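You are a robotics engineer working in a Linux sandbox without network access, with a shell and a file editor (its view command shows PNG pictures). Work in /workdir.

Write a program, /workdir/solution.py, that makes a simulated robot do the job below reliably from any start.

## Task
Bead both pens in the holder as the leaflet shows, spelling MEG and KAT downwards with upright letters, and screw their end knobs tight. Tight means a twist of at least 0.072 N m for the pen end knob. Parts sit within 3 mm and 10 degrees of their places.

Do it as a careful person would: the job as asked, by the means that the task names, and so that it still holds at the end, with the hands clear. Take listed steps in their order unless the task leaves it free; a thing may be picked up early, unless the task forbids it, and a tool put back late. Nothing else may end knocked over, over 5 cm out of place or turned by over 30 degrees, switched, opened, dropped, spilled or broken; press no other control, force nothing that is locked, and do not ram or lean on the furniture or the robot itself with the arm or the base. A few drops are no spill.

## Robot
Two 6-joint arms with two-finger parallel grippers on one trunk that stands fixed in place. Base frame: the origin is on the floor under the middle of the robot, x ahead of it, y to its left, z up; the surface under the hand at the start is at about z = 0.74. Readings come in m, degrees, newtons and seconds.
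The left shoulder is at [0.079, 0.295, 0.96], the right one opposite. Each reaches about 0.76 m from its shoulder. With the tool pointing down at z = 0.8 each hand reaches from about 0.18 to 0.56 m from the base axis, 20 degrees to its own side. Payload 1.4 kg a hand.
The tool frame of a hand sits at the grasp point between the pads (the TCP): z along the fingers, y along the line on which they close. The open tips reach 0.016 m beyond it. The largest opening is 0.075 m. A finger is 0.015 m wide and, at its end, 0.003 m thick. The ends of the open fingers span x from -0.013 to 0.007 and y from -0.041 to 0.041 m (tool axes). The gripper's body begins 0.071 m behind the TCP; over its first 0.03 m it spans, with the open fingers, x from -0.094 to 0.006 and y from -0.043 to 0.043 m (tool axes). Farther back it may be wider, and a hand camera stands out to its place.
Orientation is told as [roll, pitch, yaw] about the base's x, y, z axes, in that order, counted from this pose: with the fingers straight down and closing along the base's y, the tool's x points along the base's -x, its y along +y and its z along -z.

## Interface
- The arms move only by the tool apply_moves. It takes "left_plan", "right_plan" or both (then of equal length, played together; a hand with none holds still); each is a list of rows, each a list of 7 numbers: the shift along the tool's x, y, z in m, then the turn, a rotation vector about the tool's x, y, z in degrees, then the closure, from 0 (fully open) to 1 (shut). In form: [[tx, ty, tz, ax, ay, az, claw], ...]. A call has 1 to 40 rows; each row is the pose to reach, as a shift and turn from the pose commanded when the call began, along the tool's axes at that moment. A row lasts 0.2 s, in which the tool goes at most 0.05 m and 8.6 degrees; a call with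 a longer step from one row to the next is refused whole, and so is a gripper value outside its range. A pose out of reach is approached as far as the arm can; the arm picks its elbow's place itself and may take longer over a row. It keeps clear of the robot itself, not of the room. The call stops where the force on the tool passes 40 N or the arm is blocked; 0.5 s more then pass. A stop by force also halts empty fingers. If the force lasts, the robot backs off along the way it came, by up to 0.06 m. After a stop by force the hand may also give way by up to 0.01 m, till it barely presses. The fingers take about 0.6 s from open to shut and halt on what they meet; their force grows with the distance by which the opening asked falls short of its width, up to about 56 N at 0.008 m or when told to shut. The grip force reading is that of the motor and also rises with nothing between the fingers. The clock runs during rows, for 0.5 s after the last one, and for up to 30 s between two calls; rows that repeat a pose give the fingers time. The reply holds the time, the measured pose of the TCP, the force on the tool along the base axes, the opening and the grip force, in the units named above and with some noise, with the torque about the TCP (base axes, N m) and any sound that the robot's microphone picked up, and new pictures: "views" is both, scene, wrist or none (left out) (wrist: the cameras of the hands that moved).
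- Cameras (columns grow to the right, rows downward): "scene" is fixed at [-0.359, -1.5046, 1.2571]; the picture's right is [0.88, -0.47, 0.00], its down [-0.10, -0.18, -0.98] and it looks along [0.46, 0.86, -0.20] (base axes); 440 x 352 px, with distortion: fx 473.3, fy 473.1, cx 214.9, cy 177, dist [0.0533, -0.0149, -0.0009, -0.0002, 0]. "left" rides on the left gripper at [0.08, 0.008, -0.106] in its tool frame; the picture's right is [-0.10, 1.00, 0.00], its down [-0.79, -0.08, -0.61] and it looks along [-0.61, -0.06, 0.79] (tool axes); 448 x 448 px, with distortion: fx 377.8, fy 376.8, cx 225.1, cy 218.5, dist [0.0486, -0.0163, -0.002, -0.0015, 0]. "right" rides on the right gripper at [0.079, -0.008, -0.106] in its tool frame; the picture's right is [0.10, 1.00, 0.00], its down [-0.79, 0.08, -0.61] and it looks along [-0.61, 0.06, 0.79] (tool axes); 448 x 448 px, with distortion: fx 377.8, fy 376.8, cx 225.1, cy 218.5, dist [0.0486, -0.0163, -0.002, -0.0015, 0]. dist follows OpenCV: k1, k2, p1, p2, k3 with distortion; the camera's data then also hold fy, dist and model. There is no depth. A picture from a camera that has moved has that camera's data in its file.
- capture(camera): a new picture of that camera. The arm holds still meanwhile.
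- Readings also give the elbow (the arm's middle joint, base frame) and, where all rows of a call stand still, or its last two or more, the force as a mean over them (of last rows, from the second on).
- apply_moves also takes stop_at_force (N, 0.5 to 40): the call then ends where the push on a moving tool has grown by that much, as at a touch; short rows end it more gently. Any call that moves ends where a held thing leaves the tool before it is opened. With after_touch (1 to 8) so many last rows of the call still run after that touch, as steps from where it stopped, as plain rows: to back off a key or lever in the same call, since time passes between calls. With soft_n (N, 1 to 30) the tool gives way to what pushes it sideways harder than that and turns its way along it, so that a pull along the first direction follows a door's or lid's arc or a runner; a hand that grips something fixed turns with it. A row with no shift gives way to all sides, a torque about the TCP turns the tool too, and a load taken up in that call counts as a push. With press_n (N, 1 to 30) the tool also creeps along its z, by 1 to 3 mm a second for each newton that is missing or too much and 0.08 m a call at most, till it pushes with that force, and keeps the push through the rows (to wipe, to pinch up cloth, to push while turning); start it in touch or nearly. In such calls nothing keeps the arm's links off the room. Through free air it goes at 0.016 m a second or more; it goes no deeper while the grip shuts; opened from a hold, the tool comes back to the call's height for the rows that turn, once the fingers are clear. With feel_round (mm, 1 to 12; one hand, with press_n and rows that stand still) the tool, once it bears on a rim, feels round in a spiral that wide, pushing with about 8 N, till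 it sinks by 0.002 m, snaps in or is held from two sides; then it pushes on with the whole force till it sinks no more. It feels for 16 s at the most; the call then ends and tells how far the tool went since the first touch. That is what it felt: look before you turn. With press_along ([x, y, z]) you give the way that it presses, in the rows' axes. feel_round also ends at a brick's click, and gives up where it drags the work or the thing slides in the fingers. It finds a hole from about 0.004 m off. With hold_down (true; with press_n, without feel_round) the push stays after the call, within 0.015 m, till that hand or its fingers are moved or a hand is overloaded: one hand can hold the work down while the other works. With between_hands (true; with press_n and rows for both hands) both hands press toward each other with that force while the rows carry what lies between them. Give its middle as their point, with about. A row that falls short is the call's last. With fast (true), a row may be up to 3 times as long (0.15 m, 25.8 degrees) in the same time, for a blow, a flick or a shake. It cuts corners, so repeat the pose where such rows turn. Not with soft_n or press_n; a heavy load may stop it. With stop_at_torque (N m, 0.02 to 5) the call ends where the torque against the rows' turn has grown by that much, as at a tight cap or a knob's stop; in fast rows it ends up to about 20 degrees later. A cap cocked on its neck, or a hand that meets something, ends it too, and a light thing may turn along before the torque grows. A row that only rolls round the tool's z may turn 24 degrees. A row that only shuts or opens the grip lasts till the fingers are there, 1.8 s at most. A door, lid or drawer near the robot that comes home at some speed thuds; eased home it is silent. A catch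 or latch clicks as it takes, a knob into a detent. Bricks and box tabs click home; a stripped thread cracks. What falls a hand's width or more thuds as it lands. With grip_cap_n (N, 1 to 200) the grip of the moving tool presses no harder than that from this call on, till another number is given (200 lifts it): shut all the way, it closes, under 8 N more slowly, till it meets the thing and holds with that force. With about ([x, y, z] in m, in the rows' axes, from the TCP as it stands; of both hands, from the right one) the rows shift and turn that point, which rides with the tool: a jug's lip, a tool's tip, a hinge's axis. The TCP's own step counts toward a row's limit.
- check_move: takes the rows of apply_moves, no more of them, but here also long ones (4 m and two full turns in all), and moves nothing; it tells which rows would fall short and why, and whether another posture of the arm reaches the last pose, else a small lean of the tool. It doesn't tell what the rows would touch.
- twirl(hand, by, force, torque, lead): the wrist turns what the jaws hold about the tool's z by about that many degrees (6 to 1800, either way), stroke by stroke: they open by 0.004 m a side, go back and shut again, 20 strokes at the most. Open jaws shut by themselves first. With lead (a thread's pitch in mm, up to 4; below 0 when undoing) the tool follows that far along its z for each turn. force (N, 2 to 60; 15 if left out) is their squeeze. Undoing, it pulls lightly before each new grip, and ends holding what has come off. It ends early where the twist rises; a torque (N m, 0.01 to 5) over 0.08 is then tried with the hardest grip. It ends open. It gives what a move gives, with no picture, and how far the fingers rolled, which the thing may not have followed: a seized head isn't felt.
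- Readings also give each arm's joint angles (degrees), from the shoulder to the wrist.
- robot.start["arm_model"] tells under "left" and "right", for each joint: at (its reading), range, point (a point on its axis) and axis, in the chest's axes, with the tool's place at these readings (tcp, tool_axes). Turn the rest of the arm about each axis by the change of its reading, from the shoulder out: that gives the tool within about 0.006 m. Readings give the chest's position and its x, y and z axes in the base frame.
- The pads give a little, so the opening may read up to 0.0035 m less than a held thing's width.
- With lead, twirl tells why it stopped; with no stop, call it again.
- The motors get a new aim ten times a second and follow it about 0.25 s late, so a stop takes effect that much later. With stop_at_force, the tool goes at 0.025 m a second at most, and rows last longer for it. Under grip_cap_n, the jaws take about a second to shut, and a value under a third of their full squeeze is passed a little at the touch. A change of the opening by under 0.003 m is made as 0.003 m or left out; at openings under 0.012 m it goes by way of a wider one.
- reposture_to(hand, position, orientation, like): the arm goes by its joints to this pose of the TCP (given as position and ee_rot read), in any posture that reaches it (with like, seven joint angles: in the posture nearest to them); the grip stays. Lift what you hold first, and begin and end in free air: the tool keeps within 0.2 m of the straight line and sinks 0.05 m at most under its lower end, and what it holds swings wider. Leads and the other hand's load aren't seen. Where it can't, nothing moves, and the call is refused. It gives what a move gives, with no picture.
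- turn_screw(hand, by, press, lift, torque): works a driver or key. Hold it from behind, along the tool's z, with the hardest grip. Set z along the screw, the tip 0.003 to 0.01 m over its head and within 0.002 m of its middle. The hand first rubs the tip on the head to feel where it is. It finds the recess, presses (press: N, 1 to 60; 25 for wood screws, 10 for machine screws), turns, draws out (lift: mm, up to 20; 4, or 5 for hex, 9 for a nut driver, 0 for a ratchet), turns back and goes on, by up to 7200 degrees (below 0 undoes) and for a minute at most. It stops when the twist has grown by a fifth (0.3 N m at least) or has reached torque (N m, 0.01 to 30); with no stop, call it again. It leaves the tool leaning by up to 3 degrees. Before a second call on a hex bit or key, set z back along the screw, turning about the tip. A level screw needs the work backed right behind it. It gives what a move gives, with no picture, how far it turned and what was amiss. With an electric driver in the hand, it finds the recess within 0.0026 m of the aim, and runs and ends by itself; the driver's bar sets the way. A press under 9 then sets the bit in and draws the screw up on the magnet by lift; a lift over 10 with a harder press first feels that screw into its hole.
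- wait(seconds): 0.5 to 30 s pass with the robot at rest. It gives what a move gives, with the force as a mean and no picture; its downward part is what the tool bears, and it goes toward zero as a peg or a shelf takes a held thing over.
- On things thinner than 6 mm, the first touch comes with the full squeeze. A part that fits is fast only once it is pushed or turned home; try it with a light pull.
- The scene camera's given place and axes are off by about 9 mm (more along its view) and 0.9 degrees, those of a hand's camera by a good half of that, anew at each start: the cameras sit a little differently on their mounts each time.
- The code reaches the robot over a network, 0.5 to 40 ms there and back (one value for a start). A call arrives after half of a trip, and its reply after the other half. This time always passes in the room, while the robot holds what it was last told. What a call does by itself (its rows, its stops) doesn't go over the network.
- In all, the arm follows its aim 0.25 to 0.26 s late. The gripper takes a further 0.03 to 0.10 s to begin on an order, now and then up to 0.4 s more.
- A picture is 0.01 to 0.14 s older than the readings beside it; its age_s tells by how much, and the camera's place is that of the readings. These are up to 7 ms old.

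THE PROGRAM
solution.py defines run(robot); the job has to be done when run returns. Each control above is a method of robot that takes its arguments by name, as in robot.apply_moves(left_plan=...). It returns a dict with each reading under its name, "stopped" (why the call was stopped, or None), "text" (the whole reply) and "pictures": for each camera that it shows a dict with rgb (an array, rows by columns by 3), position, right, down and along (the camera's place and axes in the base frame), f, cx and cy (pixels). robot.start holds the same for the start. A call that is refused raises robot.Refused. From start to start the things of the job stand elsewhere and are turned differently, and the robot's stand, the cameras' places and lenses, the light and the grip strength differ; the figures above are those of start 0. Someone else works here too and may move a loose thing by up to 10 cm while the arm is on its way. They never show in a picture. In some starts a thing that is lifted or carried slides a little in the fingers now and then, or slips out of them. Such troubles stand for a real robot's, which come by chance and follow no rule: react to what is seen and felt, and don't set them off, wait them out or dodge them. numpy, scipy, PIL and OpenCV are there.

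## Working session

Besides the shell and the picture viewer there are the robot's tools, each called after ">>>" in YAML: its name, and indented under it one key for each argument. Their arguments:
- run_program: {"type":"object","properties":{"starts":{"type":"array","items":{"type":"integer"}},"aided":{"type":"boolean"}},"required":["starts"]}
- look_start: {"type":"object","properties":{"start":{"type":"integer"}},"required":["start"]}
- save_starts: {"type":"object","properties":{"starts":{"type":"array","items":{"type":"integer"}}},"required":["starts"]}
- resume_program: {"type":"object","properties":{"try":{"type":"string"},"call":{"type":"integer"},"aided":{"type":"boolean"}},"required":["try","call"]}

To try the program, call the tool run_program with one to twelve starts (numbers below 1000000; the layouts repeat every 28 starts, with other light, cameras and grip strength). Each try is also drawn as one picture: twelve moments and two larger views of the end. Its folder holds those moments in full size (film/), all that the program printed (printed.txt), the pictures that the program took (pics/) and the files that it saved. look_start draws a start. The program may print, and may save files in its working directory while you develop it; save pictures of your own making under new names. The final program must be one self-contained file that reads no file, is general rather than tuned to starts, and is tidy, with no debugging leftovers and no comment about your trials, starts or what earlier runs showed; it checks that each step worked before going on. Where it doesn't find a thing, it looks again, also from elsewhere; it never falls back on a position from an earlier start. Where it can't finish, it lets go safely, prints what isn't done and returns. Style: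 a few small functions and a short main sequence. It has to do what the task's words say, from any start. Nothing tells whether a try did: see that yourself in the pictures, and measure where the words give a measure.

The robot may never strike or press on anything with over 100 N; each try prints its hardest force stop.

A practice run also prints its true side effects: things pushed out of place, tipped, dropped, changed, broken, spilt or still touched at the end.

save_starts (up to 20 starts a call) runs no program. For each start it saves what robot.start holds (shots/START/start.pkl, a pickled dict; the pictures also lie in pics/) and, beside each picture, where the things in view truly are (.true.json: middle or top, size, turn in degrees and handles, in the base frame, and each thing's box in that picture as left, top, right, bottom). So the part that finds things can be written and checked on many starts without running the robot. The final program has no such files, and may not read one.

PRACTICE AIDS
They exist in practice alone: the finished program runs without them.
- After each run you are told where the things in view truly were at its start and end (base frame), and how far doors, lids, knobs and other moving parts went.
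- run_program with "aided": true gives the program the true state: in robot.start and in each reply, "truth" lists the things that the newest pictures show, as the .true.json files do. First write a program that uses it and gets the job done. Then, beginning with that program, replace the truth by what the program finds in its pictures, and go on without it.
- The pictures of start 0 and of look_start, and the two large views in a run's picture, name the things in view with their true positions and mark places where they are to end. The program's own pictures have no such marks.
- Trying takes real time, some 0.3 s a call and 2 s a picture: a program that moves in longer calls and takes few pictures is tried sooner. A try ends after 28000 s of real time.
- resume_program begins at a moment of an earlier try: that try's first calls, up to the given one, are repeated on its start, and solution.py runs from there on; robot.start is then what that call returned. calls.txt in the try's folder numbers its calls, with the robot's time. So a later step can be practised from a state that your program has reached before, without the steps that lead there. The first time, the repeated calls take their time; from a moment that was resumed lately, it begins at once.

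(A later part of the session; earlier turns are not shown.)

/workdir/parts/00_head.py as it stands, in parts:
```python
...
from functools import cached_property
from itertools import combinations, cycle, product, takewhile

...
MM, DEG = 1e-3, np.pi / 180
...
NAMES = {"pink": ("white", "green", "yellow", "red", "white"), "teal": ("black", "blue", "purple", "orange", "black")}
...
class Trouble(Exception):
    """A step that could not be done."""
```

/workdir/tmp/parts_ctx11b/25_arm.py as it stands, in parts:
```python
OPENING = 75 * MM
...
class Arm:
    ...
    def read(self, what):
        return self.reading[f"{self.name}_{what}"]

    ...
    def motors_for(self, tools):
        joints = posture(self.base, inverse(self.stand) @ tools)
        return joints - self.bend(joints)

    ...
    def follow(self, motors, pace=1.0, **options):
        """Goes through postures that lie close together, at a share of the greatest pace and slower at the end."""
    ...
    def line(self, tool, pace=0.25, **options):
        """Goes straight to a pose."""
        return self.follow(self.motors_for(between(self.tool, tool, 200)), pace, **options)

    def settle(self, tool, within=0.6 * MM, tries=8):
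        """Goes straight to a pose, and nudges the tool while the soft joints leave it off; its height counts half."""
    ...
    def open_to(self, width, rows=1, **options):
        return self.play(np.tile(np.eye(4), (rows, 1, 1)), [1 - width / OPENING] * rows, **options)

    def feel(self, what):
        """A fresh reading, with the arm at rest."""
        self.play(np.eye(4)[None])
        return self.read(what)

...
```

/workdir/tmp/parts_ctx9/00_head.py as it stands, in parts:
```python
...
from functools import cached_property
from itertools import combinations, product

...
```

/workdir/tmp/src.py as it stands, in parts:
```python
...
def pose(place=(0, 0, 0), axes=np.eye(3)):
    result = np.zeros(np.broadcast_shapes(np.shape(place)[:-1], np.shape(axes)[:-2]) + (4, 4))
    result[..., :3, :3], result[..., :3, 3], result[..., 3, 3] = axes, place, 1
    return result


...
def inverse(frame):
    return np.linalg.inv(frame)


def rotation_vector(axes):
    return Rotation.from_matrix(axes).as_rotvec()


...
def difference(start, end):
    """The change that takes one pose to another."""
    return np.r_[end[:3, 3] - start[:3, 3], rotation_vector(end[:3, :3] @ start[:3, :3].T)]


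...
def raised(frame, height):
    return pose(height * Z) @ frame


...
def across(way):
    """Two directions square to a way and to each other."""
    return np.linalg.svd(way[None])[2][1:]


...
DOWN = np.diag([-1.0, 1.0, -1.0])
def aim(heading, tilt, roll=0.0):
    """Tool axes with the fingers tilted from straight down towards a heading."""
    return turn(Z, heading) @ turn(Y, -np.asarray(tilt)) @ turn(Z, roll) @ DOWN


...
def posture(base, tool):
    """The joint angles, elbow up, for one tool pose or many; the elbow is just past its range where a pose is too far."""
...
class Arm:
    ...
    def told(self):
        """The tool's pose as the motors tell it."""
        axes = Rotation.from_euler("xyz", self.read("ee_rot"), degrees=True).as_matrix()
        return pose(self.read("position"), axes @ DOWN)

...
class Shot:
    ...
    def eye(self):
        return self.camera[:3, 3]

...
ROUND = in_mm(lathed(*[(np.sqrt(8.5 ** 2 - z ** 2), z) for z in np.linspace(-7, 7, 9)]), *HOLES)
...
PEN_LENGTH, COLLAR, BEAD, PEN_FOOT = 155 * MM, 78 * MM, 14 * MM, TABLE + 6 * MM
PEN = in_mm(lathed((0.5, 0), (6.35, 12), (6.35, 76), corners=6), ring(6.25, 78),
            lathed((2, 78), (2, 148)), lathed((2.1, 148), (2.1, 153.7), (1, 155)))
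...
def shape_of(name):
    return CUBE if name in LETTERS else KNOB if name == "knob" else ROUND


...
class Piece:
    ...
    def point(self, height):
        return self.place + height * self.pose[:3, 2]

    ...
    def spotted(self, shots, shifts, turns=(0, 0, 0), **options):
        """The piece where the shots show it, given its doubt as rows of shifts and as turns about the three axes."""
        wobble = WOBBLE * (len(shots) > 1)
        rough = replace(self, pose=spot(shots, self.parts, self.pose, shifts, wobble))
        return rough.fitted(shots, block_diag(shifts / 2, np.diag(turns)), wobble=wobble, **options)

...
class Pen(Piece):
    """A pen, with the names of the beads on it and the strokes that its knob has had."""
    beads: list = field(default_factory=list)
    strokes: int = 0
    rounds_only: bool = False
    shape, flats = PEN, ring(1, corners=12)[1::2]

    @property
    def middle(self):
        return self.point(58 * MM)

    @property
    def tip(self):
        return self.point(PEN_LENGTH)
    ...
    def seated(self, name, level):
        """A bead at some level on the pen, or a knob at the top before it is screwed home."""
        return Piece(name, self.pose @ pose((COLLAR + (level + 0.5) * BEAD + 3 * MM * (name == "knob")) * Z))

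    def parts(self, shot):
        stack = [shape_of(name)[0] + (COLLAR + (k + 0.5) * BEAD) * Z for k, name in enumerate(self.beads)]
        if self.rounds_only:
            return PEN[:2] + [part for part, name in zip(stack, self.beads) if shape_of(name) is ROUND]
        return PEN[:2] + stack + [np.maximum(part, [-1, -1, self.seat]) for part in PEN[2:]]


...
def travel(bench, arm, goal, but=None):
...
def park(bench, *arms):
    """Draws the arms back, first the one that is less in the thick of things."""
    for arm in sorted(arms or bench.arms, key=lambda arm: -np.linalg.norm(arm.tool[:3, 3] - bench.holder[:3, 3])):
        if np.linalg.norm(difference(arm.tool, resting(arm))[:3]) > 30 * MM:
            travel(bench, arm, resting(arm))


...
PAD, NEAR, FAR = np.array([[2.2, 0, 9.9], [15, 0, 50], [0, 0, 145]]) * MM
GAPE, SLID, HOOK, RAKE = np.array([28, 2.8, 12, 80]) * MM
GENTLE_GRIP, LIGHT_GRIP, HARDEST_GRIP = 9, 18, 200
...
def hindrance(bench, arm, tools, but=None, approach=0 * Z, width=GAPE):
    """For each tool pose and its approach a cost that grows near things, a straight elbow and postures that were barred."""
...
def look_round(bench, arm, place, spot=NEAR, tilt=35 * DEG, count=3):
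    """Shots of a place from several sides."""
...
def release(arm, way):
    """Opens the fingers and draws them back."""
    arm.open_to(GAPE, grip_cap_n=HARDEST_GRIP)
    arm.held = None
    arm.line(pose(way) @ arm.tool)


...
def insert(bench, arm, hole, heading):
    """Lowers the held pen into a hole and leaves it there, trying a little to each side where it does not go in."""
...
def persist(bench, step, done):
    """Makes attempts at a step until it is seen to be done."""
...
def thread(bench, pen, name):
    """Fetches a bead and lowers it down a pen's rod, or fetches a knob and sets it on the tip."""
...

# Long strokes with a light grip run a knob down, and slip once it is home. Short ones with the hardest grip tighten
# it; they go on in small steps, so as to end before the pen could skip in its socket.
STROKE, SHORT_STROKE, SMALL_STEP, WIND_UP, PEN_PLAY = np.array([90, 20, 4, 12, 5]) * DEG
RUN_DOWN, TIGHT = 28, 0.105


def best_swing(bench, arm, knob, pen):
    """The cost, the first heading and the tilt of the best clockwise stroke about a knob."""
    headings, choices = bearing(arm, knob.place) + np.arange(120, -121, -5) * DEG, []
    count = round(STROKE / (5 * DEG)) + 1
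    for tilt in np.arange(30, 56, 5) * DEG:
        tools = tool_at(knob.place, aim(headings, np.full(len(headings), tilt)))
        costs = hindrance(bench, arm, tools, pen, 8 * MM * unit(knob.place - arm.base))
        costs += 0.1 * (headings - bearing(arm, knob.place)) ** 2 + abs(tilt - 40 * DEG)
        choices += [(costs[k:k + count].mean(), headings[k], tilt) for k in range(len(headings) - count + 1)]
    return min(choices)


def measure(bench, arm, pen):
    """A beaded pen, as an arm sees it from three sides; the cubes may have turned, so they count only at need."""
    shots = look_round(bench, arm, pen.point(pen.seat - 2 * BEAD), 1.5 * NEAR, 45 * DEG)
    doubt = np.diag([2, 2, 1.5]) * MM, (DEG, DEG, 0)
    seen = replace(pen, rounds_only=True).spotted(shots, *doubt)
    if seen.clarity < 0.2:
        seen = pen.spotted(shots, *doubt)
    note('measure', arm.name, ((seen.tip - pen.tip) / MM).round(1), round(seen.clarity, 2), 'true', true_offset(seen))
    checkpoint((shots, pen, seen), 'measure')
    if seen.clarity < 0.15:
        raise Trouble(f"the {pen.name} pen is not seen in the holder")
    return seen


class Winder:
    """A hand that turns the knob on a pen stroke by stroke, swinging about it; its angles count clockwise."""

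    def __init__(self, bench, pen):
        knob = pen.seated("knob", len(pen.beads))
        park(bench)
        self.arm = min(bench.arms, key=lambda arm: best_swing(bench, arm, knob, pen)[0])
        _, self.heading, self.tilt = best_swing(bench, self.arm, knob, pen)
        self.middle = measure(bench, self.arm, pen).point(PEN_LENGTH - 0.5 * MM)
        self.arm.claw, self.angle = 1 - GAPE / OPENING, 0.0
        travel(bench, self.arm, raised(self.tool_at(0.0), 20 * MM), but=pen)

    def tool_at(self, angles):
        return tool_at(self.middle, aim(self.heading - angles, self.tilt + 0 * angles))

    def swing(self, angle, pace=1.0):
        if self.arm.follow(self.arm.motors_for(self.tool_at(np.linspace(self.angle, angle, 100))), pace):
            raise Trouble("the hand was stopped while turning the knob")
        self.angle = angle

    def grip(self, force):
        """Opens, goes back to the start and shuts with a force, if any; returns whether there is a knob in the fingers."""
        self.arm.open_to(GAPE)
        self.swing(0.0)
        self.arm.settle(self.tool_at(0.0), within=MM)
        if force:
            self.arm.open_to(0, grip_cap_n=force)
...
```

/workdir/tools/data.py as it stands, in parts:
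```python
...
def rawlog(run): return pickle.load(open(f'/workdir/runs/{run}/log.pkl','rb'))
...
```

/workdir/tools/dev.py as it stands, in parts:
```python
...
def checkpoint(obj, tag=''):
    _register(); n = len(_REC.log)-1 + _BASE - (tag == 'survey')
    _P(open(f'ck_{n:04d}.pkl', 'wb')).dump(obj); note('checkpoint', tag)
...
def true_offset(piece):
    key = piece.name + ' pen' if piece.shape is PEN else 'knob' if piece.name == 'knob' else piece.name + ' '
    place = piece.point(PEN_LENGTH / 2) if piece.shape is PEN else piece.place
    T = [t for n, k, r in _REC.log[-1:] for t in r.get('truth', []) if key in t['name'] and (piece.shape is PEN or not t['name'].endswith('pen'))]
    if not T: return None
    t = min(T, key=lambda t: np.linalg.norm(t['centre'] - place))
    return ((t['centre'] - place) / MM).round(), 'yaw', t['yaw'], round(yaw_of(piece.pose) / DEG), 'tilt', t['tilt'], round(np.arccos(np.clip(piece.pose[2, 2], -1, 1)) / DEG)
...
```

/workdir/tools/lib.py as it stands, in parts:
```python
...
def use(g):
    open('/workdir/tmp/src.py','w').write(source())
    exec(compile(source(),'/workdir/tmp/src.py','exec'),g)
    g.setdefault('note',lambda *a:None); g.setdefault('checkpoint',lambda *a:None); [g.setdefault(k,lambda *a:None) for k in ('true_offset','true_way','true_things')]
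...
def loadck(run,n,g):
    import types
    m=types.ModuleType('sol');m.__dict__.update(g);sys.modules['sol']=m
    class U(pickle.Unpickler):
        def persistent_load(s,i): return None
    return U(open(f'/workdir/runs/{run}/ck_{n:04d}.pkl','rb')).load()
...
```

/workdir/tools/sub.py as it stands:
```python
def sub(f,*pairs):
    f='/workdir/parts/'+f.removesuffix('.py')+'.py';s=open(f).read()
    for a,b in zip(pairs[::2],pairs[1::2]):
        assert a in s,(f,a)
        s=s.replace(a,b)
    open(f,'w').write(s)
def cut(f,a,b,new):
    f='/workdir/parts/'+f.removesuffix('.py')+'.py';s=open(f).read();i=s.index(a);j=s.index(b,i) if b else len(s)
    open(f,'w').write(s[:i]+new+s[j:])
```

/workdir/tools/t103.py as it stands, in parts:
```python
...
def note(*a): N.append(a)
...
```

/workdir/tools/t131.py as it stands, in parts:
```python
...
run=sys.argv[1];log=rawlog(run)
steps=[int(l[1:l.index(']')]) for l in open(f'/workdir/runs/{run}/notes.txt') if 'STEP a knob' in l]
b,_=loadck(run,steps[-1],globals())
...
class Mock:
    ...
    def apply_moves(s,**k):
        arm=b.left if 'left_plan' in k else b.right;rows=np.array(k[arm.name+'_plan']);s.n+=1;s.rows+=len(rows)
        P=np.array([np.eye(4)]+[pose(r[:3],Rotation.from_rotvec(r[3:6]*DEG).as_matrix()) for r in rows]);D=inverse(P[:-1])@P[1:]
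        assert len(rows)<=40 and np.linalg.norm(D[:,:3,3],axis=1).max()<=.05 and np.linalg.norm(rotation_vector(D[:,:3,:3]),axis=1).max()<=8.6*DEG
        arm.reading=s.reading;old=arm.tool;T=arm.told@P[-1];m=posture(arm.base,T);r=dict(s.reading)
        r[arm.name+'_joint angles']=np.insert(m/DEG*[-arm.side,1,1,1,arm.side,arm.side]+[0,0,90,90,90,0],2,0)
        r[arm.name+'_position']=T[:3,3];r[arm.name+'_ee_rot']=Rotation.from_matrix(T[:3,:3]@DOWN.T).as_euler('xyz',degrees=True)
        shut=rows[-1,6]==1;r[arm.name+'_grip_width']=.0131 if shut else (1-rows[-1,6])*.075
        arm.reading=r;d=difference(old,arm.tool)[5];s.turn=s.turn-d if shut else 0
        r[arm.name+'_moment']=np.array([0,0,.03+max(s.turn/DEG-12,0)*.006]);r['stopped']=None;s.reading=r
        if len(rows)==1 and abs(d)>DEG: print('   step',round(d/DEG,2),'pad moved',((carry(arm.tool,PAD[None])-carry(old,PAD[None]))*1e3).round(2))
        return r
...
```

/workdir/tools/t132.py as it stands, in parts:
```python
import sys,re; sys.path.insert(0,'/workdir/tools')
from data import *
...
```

```bash
cd /workdir; grep -n "def hindrance" -A22 parts/*.py | cut -d- -f3-; grep -n "def open_to" -A12 parts/25_arm.py | cut -d- -f2-; grep -n "def settle" -A16 parts/25_arm.py | cut -d- -f2-;  grep -n "def follow" -A16 parts/25_arm.py | cut -d- -f2-; grep -n "GAPE.*=\|cycle" parts/*.py | cut -c1-160
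cp -r parts tmp/parts_ctx12a
cat > tools/ed.py <<'EOF'
from sub import *
cut('80_knob', '# Long strokes', 'def best_swing', '''# Long strokes with a light grip run a knob down, and slip once it is home. Short ones with the hardest grip tighten
# it. They end as soon as it is surely tight, as a knob that is overdone jams the beads and drags them round.
STROKE, WIND_UP, PEN_PLAY, OVERTURN = np.array([90, 12, 5, 15]) * DEG
RUN_DOWN, TIGHT, FIRM = 26, 0.08, 0.115
SQUARE = BEAD + 1.2 * MM


''')
cut('80_knob', 'def measure', None, '''def measure(bench, arm, pen):
    """A beaded pen, as an arm sees it from three sides."""
    shots = look_round(bench, arm, pen.point(pen.seat - 2 * BEAD), 1.5 * NEAR, 45 * DEG)
    seen = pen.spotted(shots, np.diag([2, 2, 1.5]) * MM, (DEG, DEG, 0))
    note('measure', arm.name, ((seen.tip - pen.tip) / MM).round(1), round(seen.clarity, 2), 'true', true_offset(seen))
    checkpoint((shots, pen, seen), 'measure')
    if seen.clarity < 0.15:
        raise Trouble(f"the {pen.name} pen is not seen in the holder")
    return seen


class Winder:
    """A hand that turns what is on a pen by swinging about it; its angles count clockwise."""

    def __init__(self, arm, middle, heading, tilt):
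        self.arm, self.middle, self.heading, self.tilt, self.angle = arm, middle, heading, tilt, 0.0
        arm.claw = 1 - GAPE / OPENING

    def tool_at(self, angles):
        return tool_at(self.middle, aim(self.heading - angles, self.tilt + 0 * angles))

    def swing(self, angle, pace=1.0):
        if self.arm.follow(self.arm.motors_for(self.tool_at(np.linspace(self.angle, angle, 100))), pace):
            raise Trouble("the hand was stopped while turning")
        self.angle = angle

    def open_at(self, angle):
        self.arm.open_to(GAPE)
        self.swing(angle)
        self.arm.settle(self.tool_at(angle), within=MM)

    def shut(self, force, **options):
        """Shuts the fingers with a force; returns the width of what they hold."""
        self.arm.open_to(0, grip_cap_n=force, **options)
        note('  grip', force, self.arm.read('grip_width'))
        return self.arm.read("grip_width")

    def twist(self, force, angle):
        """Makes a short stroke, gripping with a force, if any, and eases off; returns the torque read at its end."""
        self.open_at(0.0)
        if force:
            self.shut(force)
        self.swing(angle, 0.4)
        torque = np.mean([self.arm.feel("moment")[2] for _ in range(8)])
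        note('twist', force, round(torque, 3))
        self.swing(angle - WIND_UP, 0.4)
        return torque


def reach_knob(bench, pen):
    """Brings the hand that can best turn it over the knob on a pen."""
    knob = pen.seated("knob", len(pen.beads))
    park(bench)
    arm = min(bench.arms, key=lambda arm: best_swing(bench, arm, knob, pen)[0])
    _, heading, tilt = best_swing(bench, arm, knob, pen)
    hand = Winder(arm, measure(bench, arm, pen).point(PEN_LENGTH + 1.5 * MM), heading, tilt)
    travel(bench, arm, raised(hand.tool_at(0.0), 20 * MM), but=pen)
    return hand


def holding_torque(hand, angle, friction):
    """The torque that a knob holds: that of the first firm twist, or else the middle one of three."""
    torques = []
    for _ in range(3):
        torques.append(hand.twist(HARDEST_GRIP, angle) - friction)
        if torques[-1] > FIRM:
            return torques[-1]
    return np.median(torques)


def tighten(bench, pen):
    """Screws the knob on a pen down till it resists; returns whether there is one."""
    hand = reach_knob(bench, pen)
    try:
        friction = hand.twist(0, 24 * DEG)
        for strokes, angle in ((max(RUN_DOWN - pen.strokes, 1), 24), (3, 24), (3, 28), (4, 32)):
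            for _ in range(strokes):
                hand.open_at(0.0)
                if not 10 * MM < hand.shut(LIGHT_GRIP) < 16 * MM:
                    pen.strokes = 0
                    return False
                hand.swing(STROKE)
                pen.strokes += 1
            torque = holding_torque(hand, angle * DEG, friction)
            if torque > TIGHT:
                hand.swing(hand.angle - PEN_PLAY, 0.4)
                print(f"The knob on the {pen.name} pen held {torque:.2f} N m after {pen.strokes} strokes.")
                return True
        raise Trouble(f"the knob on the {pen.name} pen does not get tight")
    finally:
        release(hand.arm, 25 * MM * Z)


def screw_on(bench, name):
    pen = bench.pens[name]
    persist(bench, lambda: thread(bench, pen, "knob"), lambda: tighten(bench, pen))


def turn_back(bench, hand, pen, width):
    """Takes cubes that stand askew, as their width tells, by their faces and turns them square; returns the new width."""
    print(f"Turning the letters on the {pen.name} pen back, as they are {width / MM:.1f} mm across.")
    askew = min(np.arcsin(min((width / BEAD) ** 2 - 1, 1)) / 2, 30 * DEG)
    angles = np.linspace(-30, 30, 25) * DEG
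    free = angles[(hindrance(bench, hand.arm, hand.tool_at(angles), pen, 0 * Z) < CRAMPED) | (abs(angles) < DEG)]
    for angle in np.clip([askew, -askew], free.min(), free.max()):
        hand.open_at(angle)
        if hand.shut(GENTLE_GRIP, rows=3) < width:
            hand.shut(HARDEST_GRIP)
            hand.swing(np.clip(-np.sign(angle) * OVERTURN, free.min(), free.max()), 0.4)
            hand.swing(0.0, 0.4)
            break
    hand.open_at(0.0)
    return hand.shut(GENTLE_GRIP, rows=3)


def pinch_cubes(bench, pen):
    """Shuts the pads on a pen's three cubes square with the holder, and notes by their width whether they are in line."""
    level, back = COLLAR + 1.6 * BEAD, -35 * MM * bench.holder[:3, 0]
    tool = tool_at(pen.point(level), aim(bench.heading, 50 * DEG))
    arm = min(bench.arms, key=lambda arm: hindrance(bench, arm, tool[None], pen, back)[0])
    hand = Winder(arm, measure(bench, arm, pen).point(level), bench.heading, 50 * DEG)
    travel(bench, arm, pose(back) @ hand.tool_at(0.0))
    try:
        arm.settle(hand.tool_at(0.0))
        width = hand.shut(GENTLE_GRIP, rows=3)
        if width > SQUARE:
            width = turn_back(bench, hand, pen, width)
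        pen.square = width <= SQUARE and hand.shut(HARDEST_GRIP, rows=3) > BEAD - 2 * MM
    finally:
        release(arm, back)


def square_cubes(bench, name):
    pen = bench.pens[name]
    persist(bench, lambda: pinch_cubes(bench, pen), lambda: pen.square)


''')
sub('50_find', '''    """A pen, with the names of the beads on it and the strokes that its knob has had."""''',
 '''    """A pen, with the names of the beads on it, the strokes that its knob has had and whether its letters are square."""''',
 '    rounds_only: bool = False\n', '    square: bool = False\n',
 '''        if self.rounds_only:
            return PEN[:2] + [part for part, name in zip(stack, self.beads) if shape_of(name) is ROUND]
''', '')
sub('00_head', 'combinations, cycle, product, takewhile', 'combinations, product')
EOF
cd tools && python ed.py; cd ..; grep -n "cycle\|takewhile" parts/*.py
```

```text
parts/65_grasp.py:24:def hindrance(bench, arm, tools, but=None, approach=0 * Z, width=GAPE):
    """For each tool pose and its approach a cost that grows near things, a straight elbow and postures that were barred."""
    pairs, costs = np.array([tools, pose(approach) @ tools]), np.full(len(tools), np.inf)
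    usable = arm.reaches(pairs.reshape(-1, 4, 4)).reshape(2, -1).all(0)
    if usable.any():
        motors = arm.motors_for(pairs[:, usable].reshape(-1, 4, 4))
        gaps = clearance(bench, arm, motors, width, but).reshape(2, -1).min(0)
        slack = motors[:, 2].reshape(2, -1).min(0) - JOINT_RANGE[0, 2]
        costs[usable] = np.where(gaps > 0, 20 * np.exp(-np.abs(gaps) / (3 * MM)), np.inf) + np.exp(-slack / (10 * DEG))
        for barred in arm.barred:
            costs[usable] += 5 * np.exp(-((motors[-usable.sum():] - barred) ** 2).sum(1) / (25 * DEG) ** 2)
    return costs


def hidden(bench, arm, tools, place):
    """For each tool pose, how much of what lies round a place the large things hide from the hand's camera."""
    eyes = (tools @ arm.mount)[:, :3, 3]
    boxes = [box for box in bench.boxes() if not box.spans(place)]
    return np.mean([np.any([box.hides(eyes, point) for box in boxes], 0) for point in place + ring(9 * MM, corners=6)], 0)


def viewpoints(bench, arm, place, spot, tilt, heading=None, count=1):
    """Tool poses that show a place well, each from another side, at about a tilt and a heading."""
99:    def open_to(self, width, rows=1, **options):
        return self.play(np.tile(np.eye(4), (rows, 1, 1)), [1 - width / OPENING] * rows, **options)

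    def feel(self, what):
        """A fresh reading, with the arm at rest."""
        self.play(np.eye(4)[None])
        return self.read(what)

    def look(self):
        self.play(np.eye(4)[None], views="wrist")
        return Shot(self, self.reading["pictures"][self.name])


90:    def settle(self, tool, within=0.6 * MM, tries=8):
        """Goes straight to a pose, and nudges the tool while the soft joints leave it off; its height counts half."""
        self.line(tool)
        for _ in range(tries):
            change = difference(self.tool, tool)
            if np.linalg.norm(change[:3] * [1, 1, 0.5]) < within:
                break
            self.line(shifted(self.tool, 0.6 * change))

    def open_to(self, width, rows=1, **options):
        return self.play(np.tile(np.eye(4), (rows, 1, 1)), [1 - width / OPENING] * rows, **options)

    def feel(self, what):
        """A fresh reading, with the arm at rest."""
        self.play(np.eye(4)[None])
        return self.read(what)

66:    def follow(self, motors, pace=1.0, **options):
        """Goes through postures that lie close together, at a share of the greatest pace and slower at the end."""
        motors = np.r_[np.linspace(self.motors, motors[0], 20), motors]
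        tools = links(self.base, motors)[-1]
        steps = inverse(tools[:-1]) @ tools[1:]
        efforts = [np.linalg.norm(steps[:, :3, 3], axis=1) / ROW_SHIFT, np.abs(np.diff(motors[:, :3], axis=0)).max(1) / ROW_BEND,
                   np.linalg.norm(rotation_vector(steps[:, :3, :3]), axis=1) / ROW_TURN]
        total = np.r_[0, np.cumsum(np.max(efforts, 0))] / pace
        rows_left = np.arange(int(total[-1]) + 3)[::-1]
        stops = total[-1] - rows_left ** 2 / (rows_left + 2 * pace)
        picks = np.searchsorted(total, stops[stops >= 0] - 1e-9)
        for part in np.array_split(picks, len(picks) // 40 + 1):
            stopped = self.play(inverse(self.told) @ tools[part], **options)
            if stopped:
                return stopped

    def glide(self, tool, **options):
parts/00_head.py:8:from itertools import combinations, cycle, product, takewhile
parts/65_grasp.py:5:GAPE, SLID, HOOK, RAKE = np.array([28, 2.8, 12, 80]) * MM
parts/65_grasp.py:264:    arm.open_to(GAPE, grip_cap_n=HARDEST_GRIP)
parts/80_knob.py:139:    pen, askew = bench.pens[name], cycle(np.array([8, -20, 20, 0]) * DEG)
```

```bash
cd /workdir; cat > tools/ed.py <<'EOF'
from sub import *
sub('80_knob', "SQUARE = BEAD + 1.2 * MM\n", "SQUARE, CRAMPED = BEAD + 1.2 * MM, 12\n")
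EOF
cd tools && python ed.py; cd ..; cat > tools/t134.py <<'EOF'
import sys,re; sys.path.insert(0,'/workdir/tools')
from data import *
use(globals())
run=sys.argv[1];log=rawlog(run)
steps=[int(l[1:l.index(']')]) for l in open(f'/workdir/runs/{run}/notes.txt') if 'STEP a knob' in l]
b,_=loadck(run,steps[-1],globals())
for p in b.pens.values(): p.__dict__.setdefault('strokes',0)
class Mock:
    class Refused(Exception): pass
    n=0;turn=0.;rows=0;cube=None;cap=200;k=.011
    def __init__(s): s.reading=dict(log[steps[-1]][2])
    def apply_moves(s,**k):
        arm=b.left if 'left_plan' in k else b.right;rows=np.array(k[arm.name+'_plan']);s.n+=1;s.rows+=len(rows)
        s.cap=k.get('grip_cap_n',s.cap)
        P=np.array([np.eye(4)]+[pose(r[:3],Rotation.from_rotvec(r[3:6]*DEG).as_matrix()) for r in rows]);D=inverse(P[:-1])@P[1:]
        assert len(rows)<=40 and np.linalg.norm(D[:,:3,3],axis=1).max()<=.05 and np.linalg.norm(rotation_vector(D[:,:3,:3]),axis=1).max()<=8.6*DEG
        arm.reading=s.reading;old=arm.tool;T=arm.told@P[-1];m=posture(arm.base,T);r=dict(s.reading)
        r[arm.name+'_joint angles']=np.insert(m/DEG*[-arm.side,1,1,1,arm.side,arm.side]+[0,0,90,90,90,0],2,0)
        r[arm.name+'_position']=T[:3,3];r[arm.name+'_ee_rot']=Rotation.from_matrix(T[:3,:3]@DOWN.T).as_euler('xyz',degrees=True)
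        shut=rows[-1,6]==1;r[arm.name+'_grip_width']=.0131 if shut else (1-rows[-1,6])*.075
        arm.reading=r;d=difference(old,arm.tool)[5];s.turn=s.turn-d if shut else 0
        if s.cube is not None and shut:
            h=-((np.arctan2(*arm.tool[1::-1,2])-b.heading+np.pi)%(2*np.pi)-np.pi)
            if s.cap==200 and abs(d)>DEG: s.cube=np.clip(s.cube,h-12*DEG,h+12*DEG);print('    hand',round(h/DEG),'cube',round(s.cube/DEG))
            e=max(abs(s.cube-h)-8*DEG,0);r[arm.name+'_grip_width']=.014*(np.cos(e)+np.sin(e))
        r[arm.name+'_moment']=np.array([0,0,.03+max(s.turn/DEG-12,0)*s.k]);r['stopped']=None;s.reading=r
        return r
M=Mock()
for a in b.arms: a.robot=M;a.reading=M.reading
measure=lambda bench,arm,pen: pen
note=lambda *a: print(*a) if a[0] in('twist','TROUBLE') else 0
checkpoint=lambda *a:None
name=[n for n in NAMES][1]
if len(sys.argv)>2:
    print(tighten(b,b.pens[name]),M.n,M.rows,b.pens[name].strokes);M.k=.005
    print(tighten(b,b.pens[name]),M.n,M.rows,b.pens[name].strokes)
H=hindrance
def hindrance(*a,**k):
    c=H(*a,**k)
    if len(c)==25: print('   costs',c[::2].round(0))
    return c
for name in NAMES:
    for c in (0,35) if len(sys.argv)<3 else (0,35,-25):
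        M.cube=c*DEG;b.pens[name].square=False;n=M.n;square_cubes(b,name);print(name,c,'->',round(M.cube/DEG),b.pens[name].square,M.n-n)
EOF
(python tools/t134.py 034_start162 full > tmp/o1.txt 2>&1 & python tools/t134.py 034_start153 > tmp/o2.txt 2>&1 & python tools/t134.py 034_start145 > tmp/o3.txt 2>&1 & wait); tail -n 60 tmp/o1.txt; tail -n 20 tmp/o2.txt tmp/o3.txt
```

```text
twist 0 0.03
twist 200 0.162
The knob on the teal pen held 0.13 N m after 26 strokes.
True 162 953 26
twist 0 0.03
twist 200 0.09
twist 200 0.09
twist 200 0.09
twist 200 0.09
twist 200 0.09
twist 200 0.09
twist 200 0.11
twist 200 0.11
twist 200 0.11
twist 200 0.13
twist 200 0.13
twist 200 0.13
The knob on the teal pen held 0.10 N m after 37 strokes.
True 403 1751 37
pink 0 -> 0 True 7
Turning the letters on the pink pen back, as they are 18.8 mm across.
   costs [0. 0. 0. 0. 0. 0. 0. 0. 0. 0. 0. 0. 0.]
    hand -15 cube -3
    hand 0 cube -3
pink 35 -> -3 True 18
Turning the letters on the pink pen back, as they are 17.5 mm across.
   costs [0. 0. 0. 0. 0. 0. 0. 0. 0. 0. 0. 0. 0.]
    hand 15 cube 3
    hand 0 cube 3
pink -25 -> 3 True 22
teal 0 -> 0 True 7
Turning the letters on the teal pen back, as they are 18.8 mm across.
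   costs [0. 0. 0. 0. 0. 0. 0. 0. 0. 0. 0. 0. 0.]
    hand -15 cube -3
    hand 0 cube -3
teal 35 -> -3 True 18
Turning the letters on the teal pen back, as they are 17.5 mm across.
   costs [0. 0. 0. 0. 0. 0. 0. 0. 0. 0. 0. 0. 0.]
    hand 15 cube 3
    hand 0 cube 3
teal -25 -> 3 True 22
==> tmp/o2.txt <==
pink 0 -> 0 True 7
Turning the letters on the pink pen back, as they are 18.8 mm across.
   costs [0. 0. 0. 0. 0. 0. 0. 0. 0. 0. 0. 0. 0.]
    hand -15 cube -3
    hand 0 cube -3
pink 35 -> -3 True 18
teal 0 -> 0 True 7
Turning the letters on the teal pen back, as they are 18.8 mm across.
   costs [0. 0. 0. 0. 0. 0. 0. 0. 0. 0. 0. 0. 0.]
    hand -15 cube -3
    hand 0 cube -3
teal 35 -> -3 True 18

==> tmp/o3.txt <==
pink 0 -> 0 True 7
Turning the letters on the pink pen back, as they are 18.8 mm across.
   costs [0. 0. 0. 0. 0. 0. 0. 0. 0. 0. 0. 0. 0.]
    hand -15 cube -3
    hand 0 cube -3
pink 35 -> -3 True 18
teal 0 -> 0 True 7
Turning the letters on the teal pen back, as they are 18.8 mm across.
   costs [0. 0. 0. 0. 0. 0. 0. 0. 0. 0. 0. 0. 0.]
    hand -15 cube -3
    hand 0 cube -3
teal 35 -> -3 True 18
```

```bash
cd /workdir; python tools/final.py /workdir/solution.py; python -c "
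import ast,sys
src=open('solution.py').read();t=ast.parse(src)
import solution
names={n.id for n in ast.walk(t) if isinstance(n,ast.Name) and isinstance(n.ctx,ast.Load)}
stores={n.id for n in ast.walk(t) if isinstance(n,ast.Name) and isinstance(n.ctx,ast.Store)}|{a.arg for n in ast.walk(t) if isinstance(n,ast.arguments) for a in n.args+n.kwonlyargs+[x for x in (n.vararg,n.kwarg) if x]}|{n.name for n in ast.walk(t) if isinstance(n,(ast.FunctionDef,ast.ExceptHandler))}
import builtins
print('undefined',[n for n in names if n not in vars(solution) and n not in stores and not hasattr(builtins,n)])
print('unused',[n for n in vars(solution) if n not in names and not n.startswith('__')])
"; grep -n -i "note(\|checkpoint\|true_\|truth\|open(" solution.py; wc -l solution.py; sed -n '/- the knobs/,/def best_swing/p;/^def tighten/,/- the job/p' solution.py; cp -r parts tmp/parts_ctx12b; cp solution.py tmp/solution_036.py
```

```text
unused {'run', '__init__', '_'}
undefined set()
 unused in parts {'shot'}
1882 lines; longest 130 ; over 130: 0 ; functions 204
removed 45
  - for arm in arms: note(arm.name, arm.offsets / DEG, arm.sag, arm.mount[:3, 3] / MM)
  - for p in [p for p in self.pieces if p.name != 'other']: note('piece', 'crowded' * int(p.cr
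  - gap = clearance(bench, arm, min(ways, key=lambda way: way[0])[1][::16], width, but).min();
  - k = np.argmin(costs); note('  grasp', arm.name, piece.name, round(costs[k], 1), 'h/t/r/twi
  - before = arm.held; note
  - k = np.argmin(costs); note('set down', held.name, spot, round(costs[k], 1), 'h/t/r/slant',
undefined []
unused ['run']
1882 solution.py
# ---------------------------------------------------------------- the knobs

# Long strokes with a light grip run a knob down, and slip once it is home. Short ones with the hardest grip tighten
# it. They end as soon as it is surely tight, as a knob that is overdone jams the beads and drags them round.
STROKE, WIND_UP, PEN_PLAY, OVERTURN = np.array([90, 12, 5, 15]) * DEG
RUN_DOWN, TIGHT, FIRM = 26, 0.08, 0.115
SQUARE, CRAMPED = BEAD + 1.2 * MM, 12


def best_swing(bench, arm, knob, pen):
def tighten(bench, pen):
    """Screws the knob on a pen down till it resists; returns whether there is one."""
    hand = reach_knob(bench, pen)
    try:
        friction = hand.twist(0, 24 * DEG)
        for strokes, angle in ((max(RUN_DOWN - pen.strokes, 1), 24), (3, 24), (3, 28), (4, 32)):
            for _ in range(strokes):
                hand.open_at(0.0)
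                if not 10 * MM < hand.shut(LIGHT_GRIP) < 16 * MM:
                    pen.strokes = 0
                    return False
                hand.swing(STROKE)
                pen.strokes += 1
            torque = holding_torque(hand, angle * DEG, friction)
            if torque > TIGHT:
                hand.swing(hand.angle - PEN_PLAY, 0.4)
                print(f"The knob on the {pen.name} pen held {torque:.2f} N m after {pen.strokes} strokes.")
                return True
        raise Trouble(f"the knob on the {pen.name} pen does not get tight")
    finally:
        release(hand.arm, 25 * MM * Z)


def screw_on(bench, name):
    pen = bench.pens[name]
    persist(bench, lambda: thread(bench, pen, "knob"), lambda: tighten(bench, pen))


def turn_back(bench, hand, pen, width):
    """Takes cubes that stand askew, as their width tells, by their faces and turns them square; returns the new width."""
    print(f"Turning the letters on the {pen.name} pen back, as they are {width / MM:.1f} mm across.")
    askew = min(np.arcsin(min((width / BEAD) ** 2 - 1, 1)) / 2, 30 * DEG)
    angles = np.linspace(-30, 30, 25) * DEG
    free = angles[(hindrance(bench, hand.arm, hand.tool_at(angles), pen, 0 * Z) < CRAMPED) | (abs(angles) < DEG)]
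    for angle in np.clip([askew, -askew], free.min(), free.max()):
        hand.open_at(angle)
        if hand.shut(GENTLE_GRIP, rows=3) < width:
            hand.shut(HARDEST_GRIP)
            hand.swing(np.clip(-np.sign(angle) * OVERTURN, free.min(), free.max()), 0.4)
            hand.swing(0.0, 0.4)
            break
    hand.open_at(0.0)
    return hand.shut(GENTLE_GRIP, rows=3)


def pinch_cubes(bench, pen):
    """Shuts the pads on a pen's three cubes square with the holder, and notes by their width whether they are in line."""
    level, back = COLLAR + 1.6 * BEAD, -35 * MM * bench.holder[:3, 0]
    tool = tool_at(pen.point(level), aim(bench.heading, 50 * DEG))
    arm = min(bench.arms, key=lambda arm: hindrance(bench, arm, tool[None], pen, back)[0])
    hand = Winder(arm, measure(bench, arm, pen).point(level), bench.heading, 50 * DEG)
    travel(bench, arm, pose(back) @ hand.tool_at(0.0))
    try:
        arm.settle(hand.tool_at(0.0))
        width = hand.shut(GENTLE_GRIP, rows=3)
        if width > SQUARE:
            width = turn_back(bench, hand, pen, width)
        pen.square = width <= SQUARE and hand.shut(HARDEST_GRIP, rows=3) > BEAD - 2 * MM
    finally:
        release(arm, back)


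def square_cubes(bench, name):
    pen = bench.pens[name]
    persist(bench, lambda: pinch_cubes(bench, pen), lambda: pen.square)


# ---------------------------------------------------------------- the job
```

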